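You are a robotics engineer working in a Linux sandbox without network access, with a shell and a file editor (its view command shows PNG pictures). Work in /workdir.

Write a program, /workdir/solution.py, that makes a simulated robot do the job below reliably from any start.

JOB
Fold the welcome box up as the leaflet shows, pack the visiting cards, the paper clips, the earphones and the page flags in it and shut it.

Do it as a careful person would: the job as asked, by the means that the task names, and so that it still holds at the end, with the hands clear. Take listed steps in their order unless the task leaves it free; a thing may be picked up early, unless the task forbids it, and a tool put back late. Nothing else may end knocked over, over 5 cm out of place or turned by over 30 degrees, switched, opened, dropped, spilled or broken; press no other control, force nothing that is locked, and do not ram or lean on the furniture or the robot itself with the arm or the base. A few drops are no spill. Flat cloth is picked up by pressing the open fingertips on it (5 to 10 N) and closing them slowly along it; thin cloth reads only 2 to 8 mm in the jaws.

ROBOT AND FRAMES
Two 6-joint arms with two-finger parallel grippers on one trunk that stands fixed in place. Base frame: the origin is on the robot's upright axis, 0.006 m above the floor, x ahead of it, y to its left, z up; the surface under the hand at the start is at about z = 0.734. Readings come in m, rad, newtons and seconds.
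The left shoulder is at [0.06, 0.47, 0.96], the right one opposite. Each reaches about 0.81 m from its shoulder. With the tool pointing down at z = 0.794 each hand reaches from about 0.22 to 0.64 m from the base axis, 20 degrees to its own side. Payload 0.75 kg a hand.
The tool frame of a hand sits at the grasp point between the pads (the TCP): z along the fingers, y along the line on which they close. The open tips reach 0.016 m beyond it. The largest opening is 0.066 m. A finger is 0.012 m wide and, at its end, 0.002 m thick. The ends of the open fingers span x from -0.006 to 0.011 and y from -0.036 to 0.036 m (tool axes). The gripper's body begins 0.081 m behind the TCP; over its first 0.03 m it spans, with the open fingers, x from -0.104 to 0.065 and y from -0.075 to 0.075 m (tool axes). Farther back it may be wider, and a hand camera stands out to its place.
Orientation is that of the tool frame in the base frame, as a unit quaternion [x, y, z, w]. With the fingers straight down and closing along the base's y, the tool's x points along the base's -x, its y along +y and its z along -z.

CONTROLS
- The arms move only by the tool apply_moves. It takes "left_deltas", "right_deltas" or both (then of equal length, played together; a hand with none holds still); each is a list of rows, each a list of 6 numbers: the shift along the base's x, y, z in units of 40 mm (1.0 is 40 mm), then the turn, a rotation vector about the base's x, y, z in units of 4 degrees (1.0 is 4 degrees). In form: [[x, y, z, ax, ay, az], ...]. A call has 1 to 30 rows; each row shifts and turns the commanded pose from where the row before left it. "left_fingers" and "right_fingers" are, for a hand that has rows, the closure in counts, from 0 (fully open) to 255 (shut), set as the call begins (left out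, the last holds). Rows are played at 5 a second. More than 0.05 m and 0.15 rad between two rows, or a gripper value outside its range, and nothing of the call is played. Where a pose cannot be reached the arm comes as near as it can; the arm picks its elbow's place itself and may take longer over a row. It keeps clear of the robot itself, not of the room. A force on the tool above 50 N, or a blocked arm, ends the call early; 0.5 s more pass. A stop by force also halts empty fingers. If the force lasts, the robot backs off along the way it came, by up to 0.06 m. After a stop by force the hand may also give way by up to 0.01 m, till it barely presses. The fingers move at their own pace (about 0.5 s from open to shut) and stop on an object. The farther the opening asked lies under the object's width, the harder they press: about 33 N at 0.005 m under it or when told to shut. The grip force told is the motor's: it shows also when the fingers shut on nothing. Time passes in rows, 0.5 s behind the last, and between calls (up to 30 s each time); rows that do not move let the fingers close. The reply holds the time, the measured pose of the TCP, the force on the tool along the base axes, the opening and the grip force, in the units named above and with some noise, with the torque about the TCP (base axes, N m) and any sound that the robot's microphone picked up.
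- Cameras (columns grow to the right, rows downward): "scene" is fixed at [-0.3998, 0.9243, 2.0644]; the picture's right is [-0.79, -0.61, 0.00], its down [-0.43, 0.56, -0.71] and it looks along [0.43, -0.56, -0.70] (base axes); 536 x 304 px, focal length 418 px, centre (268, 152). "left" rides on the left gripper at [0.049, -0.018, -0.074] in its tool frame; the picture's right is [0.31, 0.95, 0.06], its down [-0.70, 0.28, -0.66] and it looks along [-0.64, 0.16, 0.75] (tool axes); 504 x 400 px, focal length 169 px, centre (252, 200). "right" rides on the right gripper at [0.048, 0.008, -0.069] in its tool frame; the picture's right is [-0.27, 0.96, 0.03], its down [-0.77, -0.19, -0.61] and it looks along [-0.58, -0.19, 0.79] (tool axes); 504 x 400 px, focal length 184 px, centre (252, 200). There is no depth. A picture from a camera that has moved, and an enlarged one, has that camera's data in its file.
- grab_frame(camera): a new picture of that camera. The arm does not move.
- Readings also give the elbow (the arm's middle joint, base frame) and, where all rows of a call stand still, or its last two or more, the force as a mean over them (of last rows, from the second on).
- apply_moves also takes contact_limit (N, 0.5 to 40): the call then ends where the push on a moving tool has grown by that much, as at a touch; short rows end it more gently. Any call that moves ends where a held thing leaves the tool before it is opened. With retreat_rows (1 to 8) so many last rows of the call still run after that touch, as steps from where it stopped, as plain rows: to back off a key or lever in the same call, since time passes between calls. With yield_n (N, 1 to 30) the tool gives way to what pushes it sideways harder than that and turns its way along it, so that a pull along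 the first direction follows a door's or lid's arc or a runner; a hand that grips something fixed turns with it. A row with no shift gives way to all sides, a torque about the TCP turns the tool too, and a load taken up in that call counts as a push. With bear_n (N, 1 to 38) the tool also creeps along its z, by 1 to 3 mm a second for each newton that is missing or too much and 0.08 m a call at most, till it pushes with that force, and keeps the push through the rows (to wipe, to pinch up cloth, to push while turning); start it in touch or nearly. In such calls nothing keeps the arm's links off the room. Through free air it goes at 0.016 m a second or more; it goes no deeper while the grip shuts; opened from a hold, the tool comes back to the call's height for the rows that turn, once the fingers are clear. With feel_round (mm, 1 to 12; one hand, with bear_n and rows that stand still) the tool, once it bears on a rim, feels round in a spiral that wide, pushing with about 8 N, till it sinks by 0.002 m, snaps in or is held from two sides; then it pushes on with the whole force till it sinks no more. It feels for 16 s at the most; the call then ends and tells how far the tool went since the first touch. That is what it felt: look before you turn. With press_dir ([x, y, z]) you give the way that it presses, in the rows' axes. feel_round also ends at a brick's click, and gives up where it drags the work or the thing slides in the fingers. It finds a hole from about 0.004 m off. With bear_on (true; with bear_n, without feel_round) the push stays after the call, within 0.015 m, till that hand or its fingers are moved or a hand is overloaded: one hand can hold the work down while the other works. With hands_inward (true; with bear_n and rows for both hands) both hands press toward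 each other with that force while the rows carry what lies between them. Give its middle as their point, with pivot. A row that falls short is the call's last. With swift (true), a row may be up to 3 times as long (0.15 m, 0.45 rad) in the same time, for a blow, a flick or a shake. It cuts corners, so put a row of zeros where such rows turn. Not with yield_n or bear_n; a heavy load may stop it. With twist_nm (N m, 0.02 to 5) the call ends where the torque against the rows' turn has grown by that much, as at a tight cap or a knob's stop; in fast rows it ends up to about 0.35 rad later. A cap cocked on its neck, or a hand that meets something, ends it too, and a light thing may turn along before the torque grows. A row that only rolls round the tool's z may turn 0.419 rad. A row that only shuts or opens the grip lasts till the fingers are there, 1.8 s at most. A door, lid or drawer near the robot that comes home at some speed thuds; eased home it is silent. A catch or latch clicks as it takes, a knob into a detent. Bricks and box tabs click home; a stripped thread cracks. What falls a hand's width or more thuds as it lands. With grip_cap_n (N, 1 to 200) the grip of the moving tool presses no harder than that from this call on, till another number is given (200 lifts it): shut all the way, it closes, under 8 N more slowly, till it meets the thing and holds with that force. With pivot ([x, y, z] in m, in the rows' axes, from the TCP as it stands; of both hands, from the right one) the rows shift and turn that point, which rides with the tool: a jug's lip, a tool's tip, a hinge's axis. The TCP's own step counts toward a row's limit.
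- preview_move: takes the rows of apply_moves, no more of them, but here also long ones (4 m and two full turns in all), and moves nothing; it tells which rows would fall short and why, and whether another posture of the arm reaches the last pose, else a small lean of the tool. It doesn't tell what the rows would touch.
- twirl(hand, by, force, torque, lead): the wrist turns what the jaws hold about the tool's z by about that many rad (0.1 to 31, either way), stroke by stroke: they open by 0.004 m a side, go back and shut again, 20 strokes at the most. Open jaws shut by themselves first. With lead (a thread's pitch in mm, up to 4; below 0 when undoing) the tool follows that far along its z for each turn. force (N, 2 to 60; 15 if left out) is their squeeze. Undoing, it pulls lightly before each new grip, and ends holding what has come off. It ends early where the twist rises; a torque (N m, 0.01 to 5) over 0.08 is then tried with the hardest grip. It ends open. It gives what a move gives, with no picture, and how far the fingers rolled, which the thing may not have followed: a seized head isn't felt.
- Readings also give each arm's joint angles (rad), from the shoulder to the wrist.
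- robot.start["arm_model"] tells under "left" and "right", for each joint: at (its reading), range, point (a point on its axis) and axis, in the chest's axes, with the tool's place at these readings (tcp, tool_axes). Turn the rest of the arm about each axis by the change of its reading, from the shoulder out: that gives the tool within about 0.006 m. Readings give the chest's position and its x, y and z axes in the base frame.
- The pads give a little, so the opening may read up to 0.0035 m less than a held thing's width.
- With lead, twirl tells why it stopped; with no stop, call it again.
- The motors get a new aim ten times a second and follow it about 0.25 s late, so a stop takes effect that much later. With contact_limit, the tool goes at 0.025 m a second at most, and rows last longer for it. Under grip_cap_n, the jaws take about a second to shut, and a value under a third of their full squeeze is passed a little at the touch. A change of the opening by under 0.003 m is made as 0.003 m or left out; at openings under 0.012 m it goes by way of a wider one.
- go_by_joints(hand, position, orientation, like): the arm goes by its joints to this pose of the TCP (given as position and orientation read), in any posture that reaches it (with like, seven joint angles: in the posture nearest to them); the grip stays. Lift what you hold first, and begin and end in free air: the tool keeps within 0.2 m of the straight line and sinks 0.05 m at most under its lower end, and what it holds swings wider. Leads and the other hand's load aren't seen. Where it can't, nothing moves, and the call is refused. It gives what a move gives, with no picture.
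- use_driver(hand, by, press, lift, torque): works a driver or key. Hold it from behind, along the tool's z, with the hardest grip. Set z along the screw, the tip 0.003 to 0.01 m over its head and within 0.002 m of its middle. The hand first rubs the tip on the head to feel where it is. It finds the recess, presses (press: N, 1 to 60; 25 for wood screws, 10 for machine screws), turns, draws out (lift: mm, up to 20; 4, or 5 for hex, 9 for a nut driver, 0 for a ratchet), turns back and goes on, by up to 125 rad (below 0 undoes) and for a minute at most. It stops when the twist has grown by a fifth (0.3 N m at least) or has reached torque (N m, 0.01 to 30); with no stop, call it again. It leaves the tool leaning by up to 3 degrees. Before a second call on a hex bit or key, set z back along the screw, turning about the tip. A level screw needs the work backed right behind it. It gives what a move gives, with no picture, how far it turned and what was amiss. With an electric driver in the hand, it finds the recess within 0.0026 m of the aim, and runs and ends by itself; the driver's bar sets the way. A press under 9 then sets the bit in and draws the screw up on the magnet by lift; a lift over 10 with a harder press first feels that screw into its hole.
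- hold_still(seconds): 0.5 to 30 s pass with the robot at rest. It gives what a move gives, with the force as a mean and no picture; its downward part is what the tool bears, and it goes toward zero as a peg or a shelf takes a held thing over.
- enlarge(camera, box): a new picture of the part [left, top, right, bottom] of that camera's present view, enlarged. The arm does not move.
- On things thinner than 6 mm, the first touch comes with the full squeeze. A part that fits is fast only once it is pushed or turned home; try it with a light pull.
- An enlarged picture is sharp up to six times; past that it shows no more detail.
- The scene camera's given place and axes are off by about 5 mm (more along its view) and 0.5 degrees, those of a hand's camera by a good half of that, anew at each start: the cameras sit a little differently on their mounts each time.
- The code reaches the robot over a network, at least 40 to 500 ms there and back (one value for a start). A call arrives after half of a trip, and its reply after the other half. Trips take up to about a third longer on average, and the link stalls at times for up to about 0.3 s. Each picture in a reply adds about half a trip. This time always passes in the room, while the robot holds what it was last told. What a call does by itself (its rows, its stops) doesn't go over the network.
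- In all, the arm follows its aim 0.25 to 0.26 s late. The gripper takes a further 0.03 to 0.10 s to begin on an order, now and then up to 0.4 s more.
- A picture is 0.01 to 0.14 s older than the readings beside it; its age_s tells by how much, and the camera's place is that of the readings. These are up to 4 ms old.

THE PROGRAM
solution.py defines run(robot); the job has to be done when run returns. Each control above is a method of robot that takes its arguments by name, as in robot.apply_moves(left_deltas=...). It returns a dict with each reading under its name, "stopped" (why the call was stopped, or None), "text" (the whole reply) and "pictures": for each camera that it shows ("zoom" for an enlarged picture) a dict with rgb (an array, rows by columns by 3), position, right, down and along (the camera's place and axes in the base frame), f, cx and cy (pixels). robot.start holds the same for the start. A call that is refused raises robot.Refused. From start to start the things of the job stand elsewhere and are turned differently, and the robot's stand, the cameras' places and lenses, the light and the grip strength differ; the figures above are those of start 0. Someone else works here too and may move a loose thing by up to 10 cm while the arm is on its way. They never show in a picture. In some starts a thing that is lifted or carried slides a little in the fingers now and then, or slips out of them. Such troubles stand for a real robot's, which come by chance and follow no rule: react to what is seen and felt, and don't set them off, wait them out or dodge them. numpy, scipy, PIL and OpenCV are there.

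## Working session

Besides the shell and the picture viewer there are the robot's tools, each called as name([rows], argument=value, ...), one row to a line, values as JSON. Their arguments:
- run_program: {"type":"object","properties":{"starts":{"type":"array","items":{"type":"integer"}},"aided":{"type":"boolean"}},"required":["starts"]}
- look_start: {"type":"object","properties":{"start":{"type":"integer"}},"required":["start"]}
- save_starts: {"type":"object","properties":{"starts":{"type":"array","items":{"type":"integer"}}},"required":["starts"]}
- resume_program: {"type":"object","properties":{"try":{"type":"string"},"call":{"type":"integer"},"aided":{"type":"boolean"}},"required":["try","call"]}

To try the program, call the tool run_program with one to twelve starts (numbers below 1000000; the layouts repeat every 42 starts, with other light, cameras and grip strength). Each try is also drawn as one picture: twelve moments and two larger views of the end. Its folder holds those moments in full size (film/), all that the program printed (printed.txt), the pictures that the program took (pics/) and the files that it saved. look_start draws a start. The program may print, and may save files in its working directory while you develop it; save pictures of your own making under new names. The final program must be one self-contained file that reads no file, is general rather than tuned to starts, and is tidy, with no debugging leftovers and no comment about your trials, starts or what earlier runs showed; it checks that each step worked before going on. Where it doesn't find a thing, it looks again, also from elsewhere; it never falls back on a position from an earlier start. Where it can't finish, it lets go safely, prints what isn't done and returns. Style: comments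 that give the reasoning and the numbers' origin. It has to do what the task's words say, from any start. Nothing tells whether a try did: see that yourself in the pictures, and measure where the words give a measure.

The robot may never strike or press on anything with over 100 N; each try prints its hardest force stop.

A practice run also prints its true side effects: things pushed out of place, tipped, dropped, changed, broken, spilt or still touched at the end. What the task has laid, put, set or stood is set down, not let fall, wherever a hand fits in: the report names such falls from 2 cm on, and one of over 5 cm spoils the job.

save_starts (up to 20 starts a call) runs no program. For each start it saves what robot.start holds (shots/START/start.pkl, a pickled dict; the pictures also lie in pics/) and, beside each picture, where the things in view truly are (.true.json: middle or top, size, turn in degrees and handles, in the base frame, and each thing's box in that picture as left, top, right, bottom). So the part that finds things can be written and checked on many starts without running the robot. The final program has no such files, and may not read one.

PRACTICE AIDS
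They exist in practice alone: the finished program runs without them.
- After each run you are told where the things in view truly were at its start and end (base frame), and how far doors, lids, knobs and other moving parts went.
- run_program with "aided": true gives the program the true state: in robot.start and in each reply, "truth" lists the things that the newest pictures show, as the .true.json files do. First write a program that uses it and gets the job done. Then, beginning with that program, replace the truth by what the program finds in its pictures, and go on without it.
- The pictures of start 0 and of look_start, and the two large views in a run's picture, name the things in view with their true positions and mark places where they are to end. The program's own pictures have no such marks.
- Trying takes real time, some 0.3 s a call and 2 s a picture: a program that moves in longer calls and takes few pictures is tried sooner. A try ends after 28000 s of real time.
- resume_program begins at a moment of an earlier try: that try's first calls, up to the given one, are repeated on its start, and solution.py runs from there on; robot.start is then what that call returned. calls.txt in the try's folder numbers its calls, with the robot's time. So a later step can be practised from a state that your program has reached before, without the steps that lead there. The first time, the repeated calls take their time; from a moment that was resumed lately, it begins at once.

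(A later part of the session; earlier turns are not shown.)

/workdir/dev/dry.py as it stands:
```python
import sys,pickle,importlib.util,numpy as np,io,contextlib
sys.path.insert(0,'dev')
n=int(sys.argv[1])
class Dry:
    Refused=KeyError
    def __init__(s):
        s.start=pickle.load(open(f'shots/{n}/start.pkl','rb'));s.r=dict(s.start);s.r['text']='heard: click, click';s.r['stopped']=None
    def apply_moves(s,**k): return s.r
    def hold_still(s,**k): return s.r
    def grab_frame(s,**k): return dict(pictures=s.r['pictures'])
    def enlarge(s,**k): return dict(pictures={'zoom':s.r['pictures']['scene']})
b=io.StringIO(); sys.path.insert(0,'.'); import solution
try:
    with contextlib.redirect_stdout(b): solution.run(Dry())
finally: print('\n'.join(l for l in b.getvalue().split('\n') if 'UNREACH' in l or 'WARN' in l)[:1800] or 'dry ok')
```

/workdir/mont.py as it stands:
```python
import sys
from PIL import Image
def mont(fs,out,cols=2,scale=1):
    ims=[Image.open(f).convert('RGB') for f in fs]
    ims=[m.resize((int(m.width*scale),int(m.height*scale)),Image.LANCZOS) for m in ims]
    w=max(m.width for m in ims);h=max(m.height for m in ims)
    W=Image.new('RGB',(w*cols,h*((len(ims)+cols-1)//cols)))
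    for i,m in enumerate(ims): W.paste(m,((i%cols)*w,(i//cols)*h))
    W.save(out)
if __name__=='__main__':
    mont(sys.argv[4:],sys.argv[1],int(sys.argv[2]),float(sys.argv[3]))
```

```bash
cd /workdir && ls && wc -l src/* dev/*.py && cat mk.sh l.sh v.sh
```

```text
dev
fing.pkl
fr.pkl
l.sh
log.pkl
mk.sh
mont.py
p.sh
pics
runs
shots
solution.py
src
start0
state.pkl
v.sh
   375 src/a_motion.py
   270 src/b_vision.py
    93 src/c_eyes.py
   209 src/d_fold.py
   140 src/e_pack.py
    60 dev/calfit.py
    39 dev/calmodel.py
    11 dev/calq.py
    26 dev/col.py
    15 dev/dry.py
     2 dev/e1.py
    14 dev/e2.py
    20 dev/e_cal.py
    20 dev/e_fr.py
    12 dev/e_shut.py
    33 dev/env.py
    23 dev/fr.py
    12 dev/geom.py
   135 dev/harness.py
    18 dev/lay.py
    87 dev/lib0.py
   182 dev/lib1.py
    68 dev/steps.py
    18 dev/stiff.py
    10 dev/t1.py
    13 dev/t2.py
    10 dev/t3.py
    17 dev/t4.py
    14 dev/util.py
  1946 total
# usage: mk.sh start [run call]   builds solution.py from src + harness + dev/e1.py
python3 - "$@" <<'P'
import sys,pickle,glob
a=sys.argv
st=pickle.load(open(glob.glob('runs/%s_start%s/state.pkl'%(a[2],a[1]))[0],'rb'))[0][int(a[3])] if len(a)>2 else None
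open('solution.py','w').write(''.join(open(f).read() for f in sorted(glob.glob('src/*.py')))+'STATE=%r\nCALL=%d\n'%(st,int(a[3]) if st else 0)+open('dev/harness.py').read()+open('dev/e1.py').read())
P
python3 dev/dry.py $1 2>&1 | tail -n 8 | cut -c1-200
# usage: l.sh from to [run]   lines of the newest log
d=${3:+runs/$3/}; d=${d:-$(ls -d runs/*/ | tail -n 1)}; awk -v a=$1 -v b=$2 '$1>=a && $1<=b' ${d}log.txt | cut -c1-170
d=$(ls -d runs/*/ | tail -1); python3 mont.py pics/m.png ${1:-3} ${2:-0.8} $(ls ${d}pics/*.png | grep -v /000_ | grep -v _scene | tail -n +${3:-1})
```

```bash
cd /workdir && cat src/a_motion.py
```

```text
from collections import namedtuple

import cv2
import numpy as np
from scipy import ndimage, optimize
from scipy.spatial.transform import Rotation

# ======================================================================== geometry
# Lengths are in mm, angles in degrees and forces in N; only joint angles are in rad.

EX, EY, EZ = np.eye(3)
ZERO = np.zeros(3)
norm = np.linalg.norm


class Trouble(Exception):
    """A step has not worked."""


def unit(vector):
    return np.asarray(vector, float) / norm(vector)


def sin(degrees):
    return np.sin(np.radians(degrees))


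def cos(degrees):
    return np.cos(np.radians(degrees))


def spin(vector):
    """The matrix of a rotation vector (rad)."""
    return cv2.Rodrigues(np.asarray(vector, float))[0]


def spin_of(matrix):
    return Rotation.from_matrix(matrix).as_rotvec()


def turn(axis, degrees):
    return spin(unit(axis) * np.radians(degrees))


def tool(heading, lean_x=0.0, lean_y=0.0):
    """Tool axes: fingers down, tool x toward `heading`, then the hand leaned toward +y and +x."""
    return turn(EY, lean_x) @ turn(EX, -lean_y) @ turn(EZ, heading) @ np.diag([1.0, -1.0, -1.0])


def camera_pose(picture):
    axes = np.transpose([picture[name] for name in ('right', 'down', 'along')])
    return 1000 * np.array(picture['position']), spin(spin_of(axes))


class Frame:
    """A level frame. With `hand` = -1 it is a mirror image, so one set of moves serves both ways round."""

    def __init__(self, origin=ZERO, yaw=0.0, hand=1):
        self.origin, self.yaw, self.hand = np.array(origin, float), yaw, hand
        self.mirror = np.diag([1.0, hand, 1.0])
        self.axes = turn(EZ, yaw) @ self.mirror

    def to_base(self, points):
        return self.origin + np.asarray(points, float) @ self.axes.T

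    def from_base(self, points):
        return (points - self.origin) @ self.axes

    def tool_to_base(self, axes):
        return self.axes @ axes @ self.mirror

    def moved(self, x, y, yaw=0.0):
        return Frame(self.to_base([x, y, 0.0]), self.yaw + self.hand * yaw, self.hand)


# ======================================================================== the arms

# Link lengths and joint ranges as in robot.start["arm_model"]; the two arms are mirror images.
SHOULDER = np.array([60.0, -470.0, 960.0])
UPPER_ARM, FOREARM, HAND = np.array([60.0, 0.0, 300.0]), 300.0, 199.7
# Each joint acts as a spring (N m / rad) with dry friction. SAG is how far the arm's weight pulls a
# joint from its command (rad / N m), FRICTION how far the command must lead before the joint moves
# (rad, plus a part that grows with the load). All are the slopes of reading against command.
STIFFNESS = np.array([80.0, 265.0, 227.0, 78.0, 37.0, 10.4])
SAG = np.array([0.0, 2.25, 2.7, 24.0, 10.0, 0.0]) / 1000
FRICTION = np.array([5.2, 3.0, 4.0, 2.1, 1.8, 4.9]) / 1000
LOAD_FRICTION = np.array([0.0, 1.2, 1.2, 0.0, 0.0, 0.0]) / 1000
WIDE = 66.0                   # the largest opening
TIPS = (2.0, 0.0, 16.0)       # the middle between the fingertips, in tool axes


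class Posture:
    """Forward kinematics of one arm (side +1 is the left), with the torques of its own weight."""

    def __init__(self, side, q):
        waist = spin(EZ * q[0])
        upper = waist @ spin(EY * q[1])
        fore = upper @ spin(EY * (q[2] - np.pi / 2))
        rolled = fore @ spin(EX * q[3])
        bent = rolled @ spin(EY * q[4])
        elbow = SHOULDER + upper @ UPPER_ARM
        wrist = elbow + FOREARM * fore[:, 0]
        tcp = wrist + HAND * bent[:, 0]
        mirror = np.diag([1.0, -side, 1.0])
        self.tcp = mirror @ tcp
        self.axes = mirror @ bent @ spin(EX * q[5]) @ spin(EY * np.pi / 2) @ mirror
        self.joint_axes = -side * np.array([EZ, waist[:, 1], waist[:, 1], fore[:, 0], rolled[:, 1], bent[:, 0]]) @ mirror
        self.joint_points = np.array([SHOULDER, SHOULDER, elbow, wrist, wrist, wrist]) @ mirror
        # Upper arm, forearm and hand as point masses (kg); each loads the joints before it.
        masses = (((SHOULDER + elbow) / 2, 0.8, 2), (elbow + 0.45 * (wrist - elbow), 1.1, 3), (wrist + 0.42 * (tcp - wrist), 0.8, 6))
        self.weight = sum(-9.81 * kg * self.levers(mirror @ at)[:, 2] * (np.arange(6) < joints) for at, kg, joints in masses)

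    def levers(self, point):
        """How `point` moves for a turn of each joint (m / rad), and so each joint's torque per N there."""
        return np.cross(self.joint_axes, point - self.joint_points) / 1000


def joint_angles(side, tcp, axes):
    """Inverse kinematics with the elbow up and the wrist bent down; None if out of reach."""
    mirror = np.diag([1.0, -side, 1.0])
    axes = mirror @ axes @ mirror
    wrist = mirror @ tcp - HAND * axes[:, 2] - SHOULDER
    a, b, d = norm(UPPER_ARM), FOREARM, norm(wrist)
    if not abs(a - b) < d < a + b:
        return None
    waist, rise = np.arctan2(wrist[1], wrist[0]), np.arcsin(wrist[2] / d)
    shoulder = np.arctan2(UPPER_ARM[2], UPPER_ARM[0]) - rise - np.arccos((a * a + d * d - b * b) / (2 * a * d))
    slope = rise - np.arccos((b * b + d * d - a * a) / (2 * b * d))
    m = (spin(EZ * waist) @ spin(-EY * slope)).T @ axes @ spin(-EY * np.pi / 2)
    return np.array([waist, shoulder, np.pi / 2 - slope - shoulder,
                     np.arctan2(m[1, 0], -m[2, 0]), np.arccos(min(m[0, 0], 1.0)), np.arctan2(m[0, 1], m[0, 2])])


def strain(side, tcp, axes):
    """How awkward a pose is: 0 if easy; from 1 on, the elbow or the wrist is nearly straight or a joint at its end."""
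    q = joint_angles(side, tcp, axes)
    if q is None:
        return 99.0
    excess = np.array([(1.0 - q[2]) / 0.5, (0.7 - q[4]) / 0.4, (abs(q[3]) - 2.0) / 0.9, (abs(q[5]) - 2.5) / 0.4]).clip(0)
    return (excess ** 2 + excess ** 6).sum() / 2


# A place on a path, in the box's frame: the tool point `tip` is to be at `point` and to press with `force`.
Aim = namedtuple('Aim', 'point axes tip force', defaults=(TIPS, ZERO))


class Arm:
    """One arm: where it truly is, and which commands take it to an aim with a given force.

    The joints are too soft to be told a pose and believed. Every command is therefore the wanted
    joint angles plus the stretch that weight, friction and the wanted force will take from them.
    """

    def __init__(self, rig, name, side):
        self.rig, self.name, self.side = rig, name, side
        # Errors of the readings, found by calibrate(): joint zeros (rad), the joints' unread give
        # under load (rad / N m), the shoulder's place (mm), and the camera's seat (mm, rad).
        self.zero, self.give, self.shift, self.seat = np.zeros(6), np.zeros(6), np.zeros(3), np.zeros(6)
        self.read(rig.robot.start)
        (tcp, axes), camera = self.reading, camera_pose(rig.robot.start['pictures'][name])
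        self.mount = (camera[0] - tcp) @ axes, axes.T @ camera[1]
        self.sent = self.resting_command()[0], tool(180)     # it starts with a command to point straight down
        self.tip, self.way = np.array(TIPS), np.zeros(6)
        self.aim_here()

    def read(self, reply):
        self.reading = 1000 * np.array(reply[self.name + '_position']), Rotation.from_quat(reply[self.name + '_orientation']).as_matrix()
        self.opening = 1000 * reply[self.name + '_opening']
        # The pose is read more finely than the joints, so the joints are taken from it where they agree.
        coarse, fine = np.delete(reply[self.name + '_joint angles'], 2), joint_angles(self.side, *self.reading)
        self.q = fine if fine is not None and abs(fine - coarse).max() < 0.1 else coarse

    def true_pose(self, q=None):
        q = self.q if q is None else q
        posture = Posture(self.side, q + self.zero + self.give * Posture(self.side, q).weight)
        return posture.tcp + self.shift, posture.axes

    def resting_command(self):
        """The command under which the arm stays where it is, as at the start and after a stop."""
        posture = Posture(self.side, self.q - SAG * Posture(self.side, self.q).weight)
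        return posture.tcp, posture.axes

    def aim_here(self):
        (self.tcp, self.axes), self.force, self.q_aim = self.true_pose(), ZERO, self.q

    def where(self):
        """The true place, in the box's frame, of the tool point that was last aimed with."""
        tcp, axes = self.true_pose()
        return self.rig.frame.from_base(tcp + axes @ self.tip)

    def lag(self):
        return self.aim().point - self.where()

    def aim(self):
        frame = self.rig.frame
        return Aim(frame.from_base(self.tcp + self.axes @ self.tip), frame.axes.T @ self.axes @ frame.mirror,
                   frame.mirror @ self.tip, self.force @ frame.axes)

    def command(self, way=1.0):
        """The pose to send so that the arm comes to its aim; `way` scales the lead against friction."""
        posture = Posture(self.side, self.q_aim)
        friction = (FRICTION + LOAD_FRICTION * abs(posture.weight)) * self.way * way
        push = posture.levers(posture.tcp + posture.axes @ self.tip) @ self.force / STIFFNESS
        stretched = Posture(self.side, self.q_aim - SAG * posture.weight + friction + push)
        return stretched.tcp, stretched.axes

    def follow(self, aims, step=30.0, opening=None, **options):
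        self.rig.follow({self: aims}, step, {} if opening is None else {self: opening}, **options)

    def leg(self, aim, step, frame):
        """The straight way to an aim: how many rows it needs, and a function that aims at a part of it."""
        self.tip = frame.mirror @ aim.tip
        point, axes, force = self.tcp + self.axes @ self.tip, self.axes, self.force
        shift, change = frame.to_base(aim.point) - point, frame.axes @ aim.force - force
        swing = spin_of(frame.tool_to_base(aim.axes) @ axes.T)
        # 0.1 rad and 3 N a row leave room under the robot's limits for the added stretch.
        rows = int(np.ceil(max(norm(shift) / step, norm(swing) / 0.1, norm(change) / 3.0, 1)))
        return rows, lambda part: self.set_aim(point + part * shift, spin(part * swing) @ axes, force + part * change)

    def set_aim(self, point, axes, force):
        tcp = point - axes @ self.tip
        q = joint_angles(self.side, tcp - self.shift, axes)
        if q is None:
            raise Trouble('the %s arm cannot reach that far' % self.name)
        q = q - self.zero - self.give * Posture(self.side, q).weight
        # The lead against friction changes sides once a joint has gone back by an encoder step (1.5 mrad).
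        self.way = np.clip(self.way + (q - self.q_aim) / 0.0008, -1, 1)
        self.tcp, self.axes, self.force, self.q_aim = tcp, axes, force, q

    def go(self, axes, *points, tip=TIPS, force=ZERO, **options):
        self.follow([Aim(point, axes, tip, force) for point in points], **options)

    def swing(self, axes, point, tip=TIPS, frame=None, opening=None):
        """Goes through free air with all joints turning evenly, so that the wrist turns the way that it can."""
        frame = frame or self.rig.frame
        axes, tip = frame.tool_to_base(axes), frame.mirror @ tip
        goal = joint_angles(self.side, frame.to_base(point) - axes @ tip, axes)
        if goal is None:
            raise Trouble('the %s arm cannot reach that far' % self.name)
        postures = [Posture(self.side, q) for q in np.linspace(joint_angles(self.side, self.tcp, self.axes), goal, 5)[[1, 2, 3, 4, 4, 4]]]
        self.follow([Aim(posture.tcp + posture.axes @ tip, posture.axes, tip) for posture in postures], 45, opening, frame=Frame())

    def nudge(self, *shifts, force=None, **options):
        """Goes through shifts that count from the present aim."""
        aim = self.aim()
        force = aim.force if force is None else force
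        self.follow([aim._replace(point=aim.point + shift, force=force) for shift in shifts], **options)

    def settle(self, within=2.0):
        """In free air: shakes the friction out of the joints and trims away the error that is left.

        The robot's own commanded pose cannot be read, and it creeps by a mm or so in every long move.
        """
        for _ in range(4):
            self.way = np.where(self.way < 0, -1.0, 1.0)
            self.rig.play({self: [self.command(way) for way in (-0.9, -0.9, 1.0, 1.0)]})
            wanted = Posture(self.side, self.q_aim)
            miss, twist = self.reading[0] - wanted.tcp, spin_of(self.reading[1] @ wanted.axes.T)
            # About 1 mm of a miss is the grain of encoders and motors, so small misses are trimmed by half only.
            gain = 0.5 if norm(miss) < 4 else 0.9
            self.sent = self.sent[0] + gain * miss, spin(0.5 * twist) @ self.sent[1]
            if norm(miss) < within:
                break

    def touch(self, direction=-EZ, reach=8.0):
        """From about 6 mm before a surface, goes on until the tip stays behind its aim; tells whether it did."""
        direction = unit(direction)
        self.nudge(9 * direction, step=2.0)
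        for _ in range(int(reach / 2)):
            if self.lag() @ direction > 2.0:
                return True
            self.nudge(2 * direction, step=1.0)
        return False

    def press(self, force):
        """Presses with this force from where the tip is."""
        self.nudge(-self.lag(), force=np.array(force, float))

    def give_way(self, directions, limit=12.0):
        """Lets the aim follow the tip along these directions, so that the force there is the one asked."""
        free, gone = np.array([unit(d) for d in directions]), ZERO
        for _ in range(7):
            lag = -free.T @ free @ self.lag()
            gone = gone + lag
            if norm(lag) < 0.7 or norm(gone) > limit:
                break
            self.nudge(lag)
        return norm(gone) <= limit

    def insist(self, directions, most, within=1.5):
        """Raises the force along these directions, to `most` at most, until the tip is at its aim."""
        free = np.array([unit(d) for d in directions])
        for _ in range(6):
            aim = self.aim()
            miss = free @ self.lag()
            if norm(miss) < within:
                return True
            levers = Posture(self.side, self.q_aim).levers(self.tcp + self.axes @ self.tip) @ self.rig.frame.axes
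            more = free @ np.linalg.inv(levers.T @ (levers / STIFFNESS[:, None])) @ free.T @ miss / 1000
            # Less than 1 N more is lost in friction; more than 3 N at once may overshoot.
            old = free @ aim.force
            new = old + more * np.clip(norm(more), 1.0, 3.0) / norm(more)
            if norm(new) > most:
                if norm(old) > most - 0.1:
                    break
                new *= most / norm(new)
            self.nudge(ZERO, force=aim.force + free.T @ (new - old))
        return False


class Rig:
    """The robot: both arms, the frame that they work in, and the arm that holds the box down."""

    def __init__(self, robot):
        self.robot, self.frame, self.holder, self.sounds = robot, Frame(), None, []
        self.arms = Arm(self, 'left', 1), Arm(self, 'right', -1)

    def take(self, reply):
        for arm in self.arms:
            arm.read(reply)
        for line in reply['text'].splitlines():
            if line.startswith('heard:'):
                self.sounds += line[6:].replace(',', ' ').split()

    def wait(self, seconds):
        self.take(self.robot.hold_still(seconds=seconds))

    def follow(self, paths, step=30.0, openings=None, frame=None, **options):
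        """Takes some arms through equally many aims each, together, `step` mm a row at most."""
        rows = {arm: [] for arm in [*paths, self.holder] if arm}
        for aims in zip(*paths.values()):
            legs = [arm.leg(aim, step, frame or self.frame) for arm, aim in zip(paths, aims)]
            count = max(length for length, _ in legs)
            for part in np.arange(1, count + 1) / count:
                for _, aim_at in legs:
                    aim_at(part)
                if self.holder and self.holder not in paths:
                    # The holding arm is as soft as the pushing one: it has to push back, or the box wanders.
                    self.holder.force = np.append(-0.8 * next(iter(paths)).force[:2], self.holder.force[2])
                for arm in rows:
                    rows[arm].append(arm.command())
        self.play(rows, openings, **options)

    def play(self, rows, openings=None, **options):
        """Sends a list of commanded poses for each of some arms, 30 rows a call."""
        fingers = {arm.name + '_fingers': int(round(255 * (1 - np.clip(width / WIDE, 0, 1)))) for arm, width in (openings or {}).items()}
        poses, restarts = list(zip(*rows.values())), 0
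        while poses:
            steps, reached = [], []
            while len(reached) < len(poses) and len(steps) < 30:
                goal = poses[len(reached)]
                moves = [(tcp - arm.sent[0], spin_of(axes @ arm.sent[1].T)) for arm, (tcp, axes) in zip(rows, goal)]
                # A row may be 50 mm and 0.15 rad long; a longer way is gone in parts.
                parts = np.ceil(max(max(norm(shift) / 48, norm(swing) / 0.145, 1) for shift, swing in moves))
                steps.append([np.append(shift / 40, np.degrees(swing) / 4) / parts for shift, swing in moves])
                for arm, (shift, swing) in zip(rows, moves):
                    arm.sent = arm.sent[0] + shift / parts, spin(swing / parts) @ arm.sent[1]
                if parts == 1:
                    reached.append(len(steps))
            deltas = {arm.name + '_deltas': [step[i].tolist() for step in steps] for i, arm in enumerate(rows)}
            reply = self.robot.apply_moves(**deltas, **fingers, **options)
            self.take(reply)
            done, stop = len(reached), reply['stopped']
            if stop:
                for arm in rows:
                    arm.sent = arm.resting_command()
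                restarts += 1
                if 'left the tool' not in stop or restarts > 4:
                    for arm in rows:
                        arm.aim_here()
                    raise Trouble(stop)
                # Card that springs from between the fingers also counts as a lost load: just go on.
                row = int(stop.split('row ')[1].split()[0])
                done = sum(end < row for end in reached)
            poses = poses[done:]
```

```bash
cd /workdir && cat src/d_fold.py; cat dev/steps.py
```

```text
# ======================================================================== folding
# The box's frame: origin on the table under the middle of the base, +y toward the lid, +x away from the robot.

# A flat panel: a point under its hinge, the way from there to its free edge, and how far that is.
Leaf = namedtuple("Leaf", "hinge out length")


def low_corner(axes, across=0.0):
    """The corner of a fingertip (12 mm wide) that is nearest the table."""
    return TIPS[0] + (6.0 if axes[2, 0] < 0 else -6.0), across, TIPS[2]


def sweep(arm, panel, axes, tip, stations, step=5.0):
    """Takes the tip round a hinge; a station is (angle, radius, force toward the hinge, force onward)."""
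    aims = []
    for angle, radius, inward, onward in stations:
        spoke, ahead = cos(angle) * panel.out + sin(angle) * EZ, cos(angle) * EZ - sin(angle) * panel.out
        aims.append(Aim(panel.hinge + radius * spoke, axes, tip, onward * ahead - inward * spoke))
    arm.follow(aims, step)
    return ahead


GRIP = 15


class Job:
    def __init__(self, rig):
        self.rig, self.eyes = rig, Eyes(rig)
        self.packer = Packer(rig, self.eyes)

    def look(self):
        self.eyes.find_blank()
        self.eyes.calibrate()
        frame = self.rig.frame
        self.back, self.front = self.rig.arms[::frame.hand]
        self.home = Frame([WORK_X, 0, frame.origin[2]], 0, frame.hand)

    def hold(self, arm, y, newtons, lean, opening=WIDE, flipped=False):
        """Holds the card down at (0, y), with the hand leaning toward its own side, out of the other's way."""
        side = 1 if arm is self.back else -1
        axes = tool(90 * (-side if flipped else side), 0, lean * side)
        arm.go(axes, (0, y, 100), (0, y, 9), tip=low_corner(axes), opening=opening)
        arm.settle()
        if not arm.touch():
            raise Trouble('no card under the holding hand')
        arm.press(-newtons * EZ)
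        arm.give_way([EZ])
        self.rig.holder = arm
        self.track()

    def zones(self):
        """The parts of the table that the blank passes over on its way to the work place."""
        frames = self.rig.frame, self.home
        return [cv2.convexHull(np.float32([frame.to_base(panel.outline)[:, :2] for frame in frames]).reshape(-1, 2)) for panel in BLANK.values()]

    def drag(self):
        """Slides the flat blank to the work place, with the corners of the fingertips in its two slots.

        Pressing on the card is not enough: it may cling to the table more than to the fingers.
        """
        rig, arm, slots = self.rig, self.front, np.array([0.0, -75.3, 1.0])
        for _ in range(6):
            start = rig.frame
            shift, yaw = start.from_base(self.home.origin), (self.home.yaw - start.yaw) * start.hand
            if norm(shift) < 8 and abs(yaw) < 2.5:
                return
            way = [start.moved(*part * shift[:2], part * yaw) for part in np.linspace(0, 1, 5)]
            axes = min((tool(heading, 0, lean) for heading in (90, 270) for lean in (-35, -45, 25)), key=lambda axes: max(
                strain(arm.side, frame.to_base(slots - 16 * axes[:, 2]), frame.tool_to_base(axes)) for frame in way))
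            arm.swing(axes, slots + 60 * EZ, low_corner(axes), opening=WIDE)
            arm.nudge(-53 * EZ)
            arm.settle(1.2)
            arm.touch()
            arm.press(-6 * EZ)
            arm.nudge(*[ZERO] * 6, opening=0, grip_cap_n=14)
            if arm.opening > 54:        # the card between the slots is 59 mm wide
                held = arm.where()
                arm.follow([Aim(frame.to_base(held + 5 * EZ), frame.tool_to_base(axes), low_corner(axes)) for frame in way], 5, frame=Frame())
                rig.frame = self.home
                arm.nudge(-4 * EZ)
            arm.nudge(ZERO, ZERO, ZERO, ZERO, 20 * EZ, 60 * EZ, force=ZERO, opening=WIDE, grip_cap_n=200)
            self.eyes.visit(arm, (270, 0, 30), (0, 0, 140))
            self.eyes.track([arm])
        raise Trouble('the blank could not be slid to the work place')

    def let_go(self, arm, away=100):
        self.rig.holder = None
        arm.nudge(ZERO, 90 * EZ, 110 * EZ + away * (EY if arm is self.back else -EY), force=ZERO)

    def pry(self, arm, panel, axes, top=32, lift=4):
        """Bends a flat panel up a little, so that a fingertip fits under its edge.

        No tip slides under 3 mm card. But a pad pressed on the card's edge takes it along by friction,
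        and a crease bent by 30 degrees keeps about 10.
        """
        tip = low_corner(axes, WIDE / 2 * np.sign(axes[:, 1] @ panel.out))
        # The tip has to land close by: it sticks on the table, and over a long slide it jumps the edge.
        for gap in (3.0, 5.0, 1.5, 3.0, 7.0):
            spot = panel.hinge + (panel.length + gap) * panel.out
            arm.go(axes, spot + 70 * EZ, spot + 6 * EZ, tip=tip, opening=WIDE)
            arm.settle()
            arm.touch()
            arm.press(-4 * EZ)
            arm.nudge(-2 * panel.out, force=-4 * EZ - 8 * panel.out)
            arm.give_way([panel.out])
            arm.nudge(ZERO, force=-1.5 * EZ - 8 * panel.out)
            arm.give_way([panel.out])
            felt = panel._replace(hinge=arm.where() - panel.length * panel.out)
            if abs((felt.hinge - panel.hinge) @ panel.out) < 6:
                ahead = sweep(arm, felt, axes, tip, [(10, panel.length, 8, lift), (top, panel.length, 8, lift + 1)], 4)
                # A tip that has slipped off has nothing left to push on and flies toward the hinge.
                there = (arm.aim().point - arm.where()) @ ahead < 2.5 or arm.insist([ahead], 12, within=2.5)
                if there and abs(norm(arm.where() - felt.hinge) - panel.length) < 6:
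                    sweep(arm, felt, axes, tip, [(top - 5, panel.length + 8, 0, 0), (4, panel.length + 8, 0, 0)])
                    return felt, tip
            arm.press(ZERO)
            arm.nudge(10 * EZ, 40 * EZ + 10 * panel.out)
            self.track()
        raise Trouble('a panel would not come off the table')

    def fold(self, arm, panel, axes, over):
        """Folds a flat panel to `over` degrees and holds it there; the crease keeps about 0.62 of that."""
        felt, tip = self.pry(arm, panel, axes)
        arm.settle()
        edge, radius = panel.length, panel.length - 10
        under = [(4, edge - 5, 3, 0), (15, edge - 5, 5, 3), (30, edge - 7, 4, 4), (45, radius, 1, 4)]
        sweep(arm, felt, axes, tip, under, 4)
        ahead = sweep(arm, felt, axes, tip, [(angle, radius, 0, 3) for angle in [*np.arange(60, over - 5, 15), over]])
        arm.insist([ahead], 10)
        self.rig.wait(15)       # the crease goes on setting for about that long
        sweep(arm, felt, axes, tip, [(over - 20, radius + 4, 0, 0), (110, edge, 0, 0), (80, edge + 8, 0, 0)], 10)
        arm.go(axes, felt.hinge + 15 * panel.out + 90 * EZ, tip=tip)
        self.track()

    def grip_wall(self):
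        """The front hand takes the tray by its double wall."""
        arm = self.front
        arm.go(tool(180, -8), (0, -78, 110), (0, -78, 60), opening=36)
        arm.settle()
        arm.go(tool(180, -8), (0, -78, GRIP), step=10)
        arm.nudge(ZERO, ZERO, ZERO, opening=3)

    def slide_tray(self, y):
        self.front.nudge(y * EY, step=10)
        self.rig.frame = self.rig.frame.moved(0, y)
        self.track()

    def release_wall(self):
        self.rig.holder = None
        self.front.nudge(ZERO, ZERO, force=ZERO, opening=36)
        self.front.nudge(90 * EZ)

    def lift_lid(self, length):
        """The front hand rocks the gripped tray forward, so that the other gets its fingers under the lid."""
        arm, axes, edge = self.back, tool(180, 0, 70), np.array([0.0, -83.0, 0.0])

        def rocked(tilt):
            return Aim(edge + turn(EX, tilt) @ [0, 5, GRIP], turn(EX, tilt) @ tool(180, -8))

        arm.go(axes, (0, 350, 150), (0, 345, 95), opening=0)
        self.front.follow([rocked(tilt) for tilt in (10, 20, 28)], 5)
        arm.go(axes, (0, 130.6 + length - 30, 55), step=12)
        self.front.follow([rocked(tilt) for tilt in (20, 10, 0)], 5)
        self.release_wall()

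    def raise_back_wall(self):
        arm, axes, wall, tip = self.back, tool(180, 0, 41), Leaf(np.array([0.0, 81.5, 0.0]), EY, 49.1), (2, 1, 16)
        self.track()
        self.hold(self.front, -18, 28, 26, flipped=True)
        arm.follow([Aim((0, 215, 100), tool(180, 0, 70), tip), Aim((0, 165, 115), tool(180, 0, 70), tip), Aim((0, 142, 60), tool(180, 0, 62), tip), Aim((0, 134, 28), tool(180, 0, 44), tip), Aim((0, 136, 6), axes, tip)], 8)
        arm.settle()
        arm.touch()
        arm.press(-4 * EZ)
        arm.nudge(-2 * wall.out, force=-3 * EZ - 10 * wall.out)
        arm.give_way([wall.out])
        arm.nudge(ZERO, force=-1.5 * EZ - 10 * wall.out)
        arm.give_way([wall.out])
        felt = wall._replace(hinge=arm.where() - wall.length * wall.out)
        sweep(arm, felt, axes, tip, [(angle, wall.length, 10 - angle / 15, 5) for angle in (10, 25, 40, 55, 70, 84)], 4)
        say(self, 'up')
        self.rig.wait(15)
        sweep(arm, wall, tool(180, 0, 55), tip, [(70, 52, 0, 0), (35, 65, 0, 0), (25, 260, 0, 0)], 15)

    def lay_lid(self):
        arm, wall = self.back, Leaf(np.array([0.0, 81.5, 1.5]), EY, 49.1)
        arm.go(tool(90, 0, 30), (0, 300, 180))
        arm.go(tool(90), (0, 260, 270), (0, 85, 270), (0, 85, 195))
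        sweep(arm, wall, tool(90), TIPS, [(angle, 190, 0, 0) for angle in range(75, 0, -10)] + [(1, 190, 0, -3)], 15)
        self.rig.wait(15)
        arm.go(tool(90), (0, 270, 150))

    def fold_lid_panels(self):
        self.front.go(tool(180, 0, -20), (0, 60, 150))
        self.hold(self.front, 156, 28, 35, flipped=True)
        for side, lean in ((1, 24), (-1, 12)):
            self.back.go(tool(180), (0, 380, 150))
            self.fold(self.back, Leaf(np.array([82.0 * side, 248, 0]), side * EX, 41.3), tool(270, 10 * side, lean), 158)
        self.back.go(tool(180), (0, 380, 150))
        self.fold(self.back, Leaf(np.array([0, 283.5, 0]), EY, 42), tool(180, 0, 14), 160)
        self.back.go(tool(180), (0, 380, 150))

    def shut(self, *angles):
        arm = self.back
        for angle in angles:
            lower = np.array([0, 83.0, 38.0])
            span = np.array([0, 81.5, 50.6]) + turn(EX, angle) @ [0, 1.5, 48] - lower
            arm.go(tool(180, 0, np.degrees(np.arctan2(span[2], -span[1]))), lower, tip=(2, norm(span) / 2, 16), force=(0, -7, -3), step=4, opening=norm(span))
def hold(g, h, x, y, N=20, ln=35, f=0, flip=1):
    R = lean(90 * SIDE[h] * flip, 0, ln * SIDE[h]); o = low(R)
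    g.go(h, R, (x, y, 100), (x, y, 12), off=o, f=f)
    g.go(h, R, (x, y, 1), off=o, step=.003); g.go(h, R, (x, y, 1), off=o, F=(0, 0, -N)); g.comply(h, o, [EZ]); g.say('hold', h, o); g.track(); g.holder = h
def unhold(g, h, back=120):
    p, R, F = g.aim[h]; g.holder = None
    g.move(**{h: [(p, R, np.zeros(3), np.zeros(3)), (p + g.B @ [0, .0 * SIDE[h], .09], R, np.zeros(3), np.zeros(3)), (p + g.B @ [0, back / 1000 * SIDE[h], .11], R, np.zeros(3), np.zeros(3))]})
def pry(g, h, hinge, out, R, L, top=32, Ft=4, f=0):
    out = np.array(out, float); o = low(R, (33 if f == 0 else -2) * np.sign(R[:, 1] @ out)); O = np.array([*hinge, 0.]); al = np.cross(out, EZ)
    A = lambda *p, **k: g.arc(h, O, out, R, o, p, verbose=False, **k)
    g.go(h, R, O + out * (L + 5) + EZ * 90, O + out * (L + 5) + EZ * 8, off=o, f=f); g.settle(h)
    A((-1, L + 5, 0, 4), step=.003); O[2] = g.at(h, o)[2]
    A((0, L + 2, 2, 4), (0, L, 5, 4), (0, L, 8, 4), step=.001); g.comply(h, o, [out]); O += out * (out @ (g.at(h, o) - O) - L)
    A((10, L, 8, 0, Ft), (top, L, 8, 0, Ft + 1), step=.004); g.servo(h, o, [turn(al, top) @ EZ], tol=2, Fmax=12)
    A((top - 5, L + 8), (3, L + 8)); g.servo(h, o, [EZ], tol=1.5, Fmax=4)
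    return O, o
def fold(g, h, hinge, out, R, L, over, r=39, wait=0, tag='', f=0):
    O, o = pry(g, h, hinge, out, R, L, f=f); al = np.cross(out, EZ)
    A = lambda *p, **k: g.arc(h, O, out, R, o, p, verbose=False, **k)
    A((4, L - 5, 3), (15, L - 5, 5, 0, 3), (30, L - 7, 4, 0, 4), (45, L - 10, 1, 0, 4), step=.004)
    A(*[(a, r, 0, 0, 3) for a in range(60, over - 5, 15)]); g.track(); A((over, r, 0, 0, 4)); g.servo(h, o, [turn(al, over) @ EZ], tol=1.5, Fmax=10); g.say('over', h, o)
    if wait: g.wait(wait)
    A((over - 20, r + 4), (110, r + 10), (80, L + 8), step=.01)
    g.go(h, R, O + out * 15 + EZ * 90, off=o); g.say(tag, h, o); g.track()
def side(g, sx):
    fold(g, 'left', (86.5 * sx, 55), EX * sx, turn(EY, 10 * sx) @ turn(EX, -23 - 13 * sx) @ tool(90), 49, 134, wait=15, tag='side')
def ear(g, h, sx, over=118):
    sy = SIDE[h]
    R = lambda a: turn(EY, 10 * sx * np.clip(1.5 - a / 90, 0, 1)) @ turn(EX, -sy * (28 if sx > 0 else 8 + a / 10)) @ tool(90 * sy + sx * sy * np.clip(15 + a / 2, 0, 45))
    k = np.sign(R(0)[0, 1]) * sx; o = (3, 15 * k, 16)
    P = lambda a, r=50, z=13, o=o: g.W((sx * (90 - r * np.sin(np.radians(a))), sy * (78 + r * np.cos(np.radians(a))), z), R(a), o)
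    g.go(h, R(-30), (126 * sx, 122 * sy, 90), (124 * sx, 122 * sy, 35), (116 * sx, 122 * sy, 14), off=(3, 33 * k, 16), f=0)
    g.move(**{h: [P(-5, 44, 13, (3, 33 * k, 16))]}, step=.008); g.say('ear', h, o)
    g.move(**{h: [P(a, 44 + a / 22, 13 + a / 12) for a in [*range(20, over, 14), over]]}, step=.008, fingers={h: 140}); g.say('ear', h, o); g.wait(4)
    g.move(**{h: [P(over - 30, 48, 28), P(75, 46, 35), P(70, 44, 90)]}, step=.015); g.say('ear', h, o); g.track()
def front(g):
    h = 'right'
    O, o = pry(g, h, (0, -81.6), -EY, turn(EX, 12) @ tool(180), 102.7, top=28, Ft=2)
    R = lambda l: turn(EX, l) @ tool(180)
    g.go(h, R(12), (0, -200, 50), off=o); g.go(h, R(30), (0, -205, 50), f=255); g.go(h, R(30), (0, -195, 4))
    g.arc(h, (0, -81.6, 0), -EY, R(30), TIP, [(2, 98, 2), (15, 97, 3, 0, 2), (30, 94, 2, 0, 2), (45, 90, 1, 0, 2)], verbose=False)
    g.arc(h, (0, -81.6, 0), -EY, R(30), TIP, [(a, 90, 0, 0, 2) for a in (60, 75, 85)])
def pin_ears(g, ln=60, s=45):
    h = 'left'; R = lean(90, 0, ln); o = (8 + .32 * s, 0, 16 - s)
    g.go(h, R, (0, 84, 110), (0, 84, 66), off=o, f=0); g.settle(h)
    g.go(h, R, (0, 84, 48), off=o, F=(0, -2, -8), step=.003); g.comply(h, o, [EZ]); g.say('pin', h, o)
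    for i, w in enumerate(range(60, 20, -6)):
        z = g.at(h, o)[2]
        g.go(h, R, (0, 81 - 3 * i, z - 2), off=o, f=int(255 * (1 - w / 66)), F=(0, -2, -8), step=.003); g.say('pin %.0f' % (g.r['left_opening'] * 1000), h, o)
        if g.fresh.get('welcome box left side', {'now': 0})['now'] > 90: break
    g.holder = h; g.track()
def roll(g, fw=80, r=36):
    h = 'right'; R = lambda l: turn(EX, l) @ tool(180); D = lambda a: np.array([-np.cos(np.radians(a)), np.sin(np.radians(a))]); f0 = 3
    for f, wt, iw, l in ((fw, 35, 10, 30), (fw, 55, 15, 28), (fw, 75, 15, 24), (fw, 90, 20, 20), (fw, 92, 38, 14), (fw, 92, 53, 8), (fw, 92, 66, 5), (88, 92, 78, 4), (90, 90, 90, 4)):
        top = [-81.6, 1.5] + 49.3 * D(f); y, z = top + 6.5 * D(f + wt) + r * D(f + wt + iw) + 2 * D(f + wt + iw - 90)
        w = (y - top[0] + 2.5) / np.cos(np.radians(l)); o = (3, w / 2, 16); t = np.r_[0, D(f + wt + iw + 90)]
        g.go(h, R(l), (0, y, z), off=o, f=int(255 * (1 - w / 66)), step=.004, F=t * f0 * [1, t[1] > 0, 1]); g.servo(h, o, [EX, EY, EZ], tol=2.5, Fmax=10)
        g.say('roll%d %d,%d %.0f/%.0f' % (wt + iw, y, z, w, g.r[h + '_opening'] * 1000), h, o)
        if g.at(h, o)[2] > z + 15: break
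    else: g.go(h, R(l), *[(0, y, z)] * 3, off=o, f=255, step=.004); g.say('shut %.1f' % (g.r[h + '_opening'] * 1000), h, o)
    g.go(h, R(l), (0, y, z + 1), (0, y, z + 2), (0, y, z + 3), (0, y, 100), off=o, f=60, step=.01); g.say('open', h)
def drag(g, h, R, d, N=8):
    o = low(R); goal = g.c + g.B @ np.array(d) / 1000
    for i in range(3):
        e = (goal - g.c) @ g.B * 1000; p = g.at(h, o) * [1, 1, 0] + [0, 0, 2]
        if np.linalg.norm(e) < 8: break
        g.go(h, R, p, p + e, off=o, F=unit(e) * .45 * N - N * EZ, step=.008); g.track(e); g.say('drag', h, o)
    g.go(h, R, g.at(h, o) * [1, 1, 0] + [0, 0, 2], off=o, F=-20 * EZ); g.track()
```

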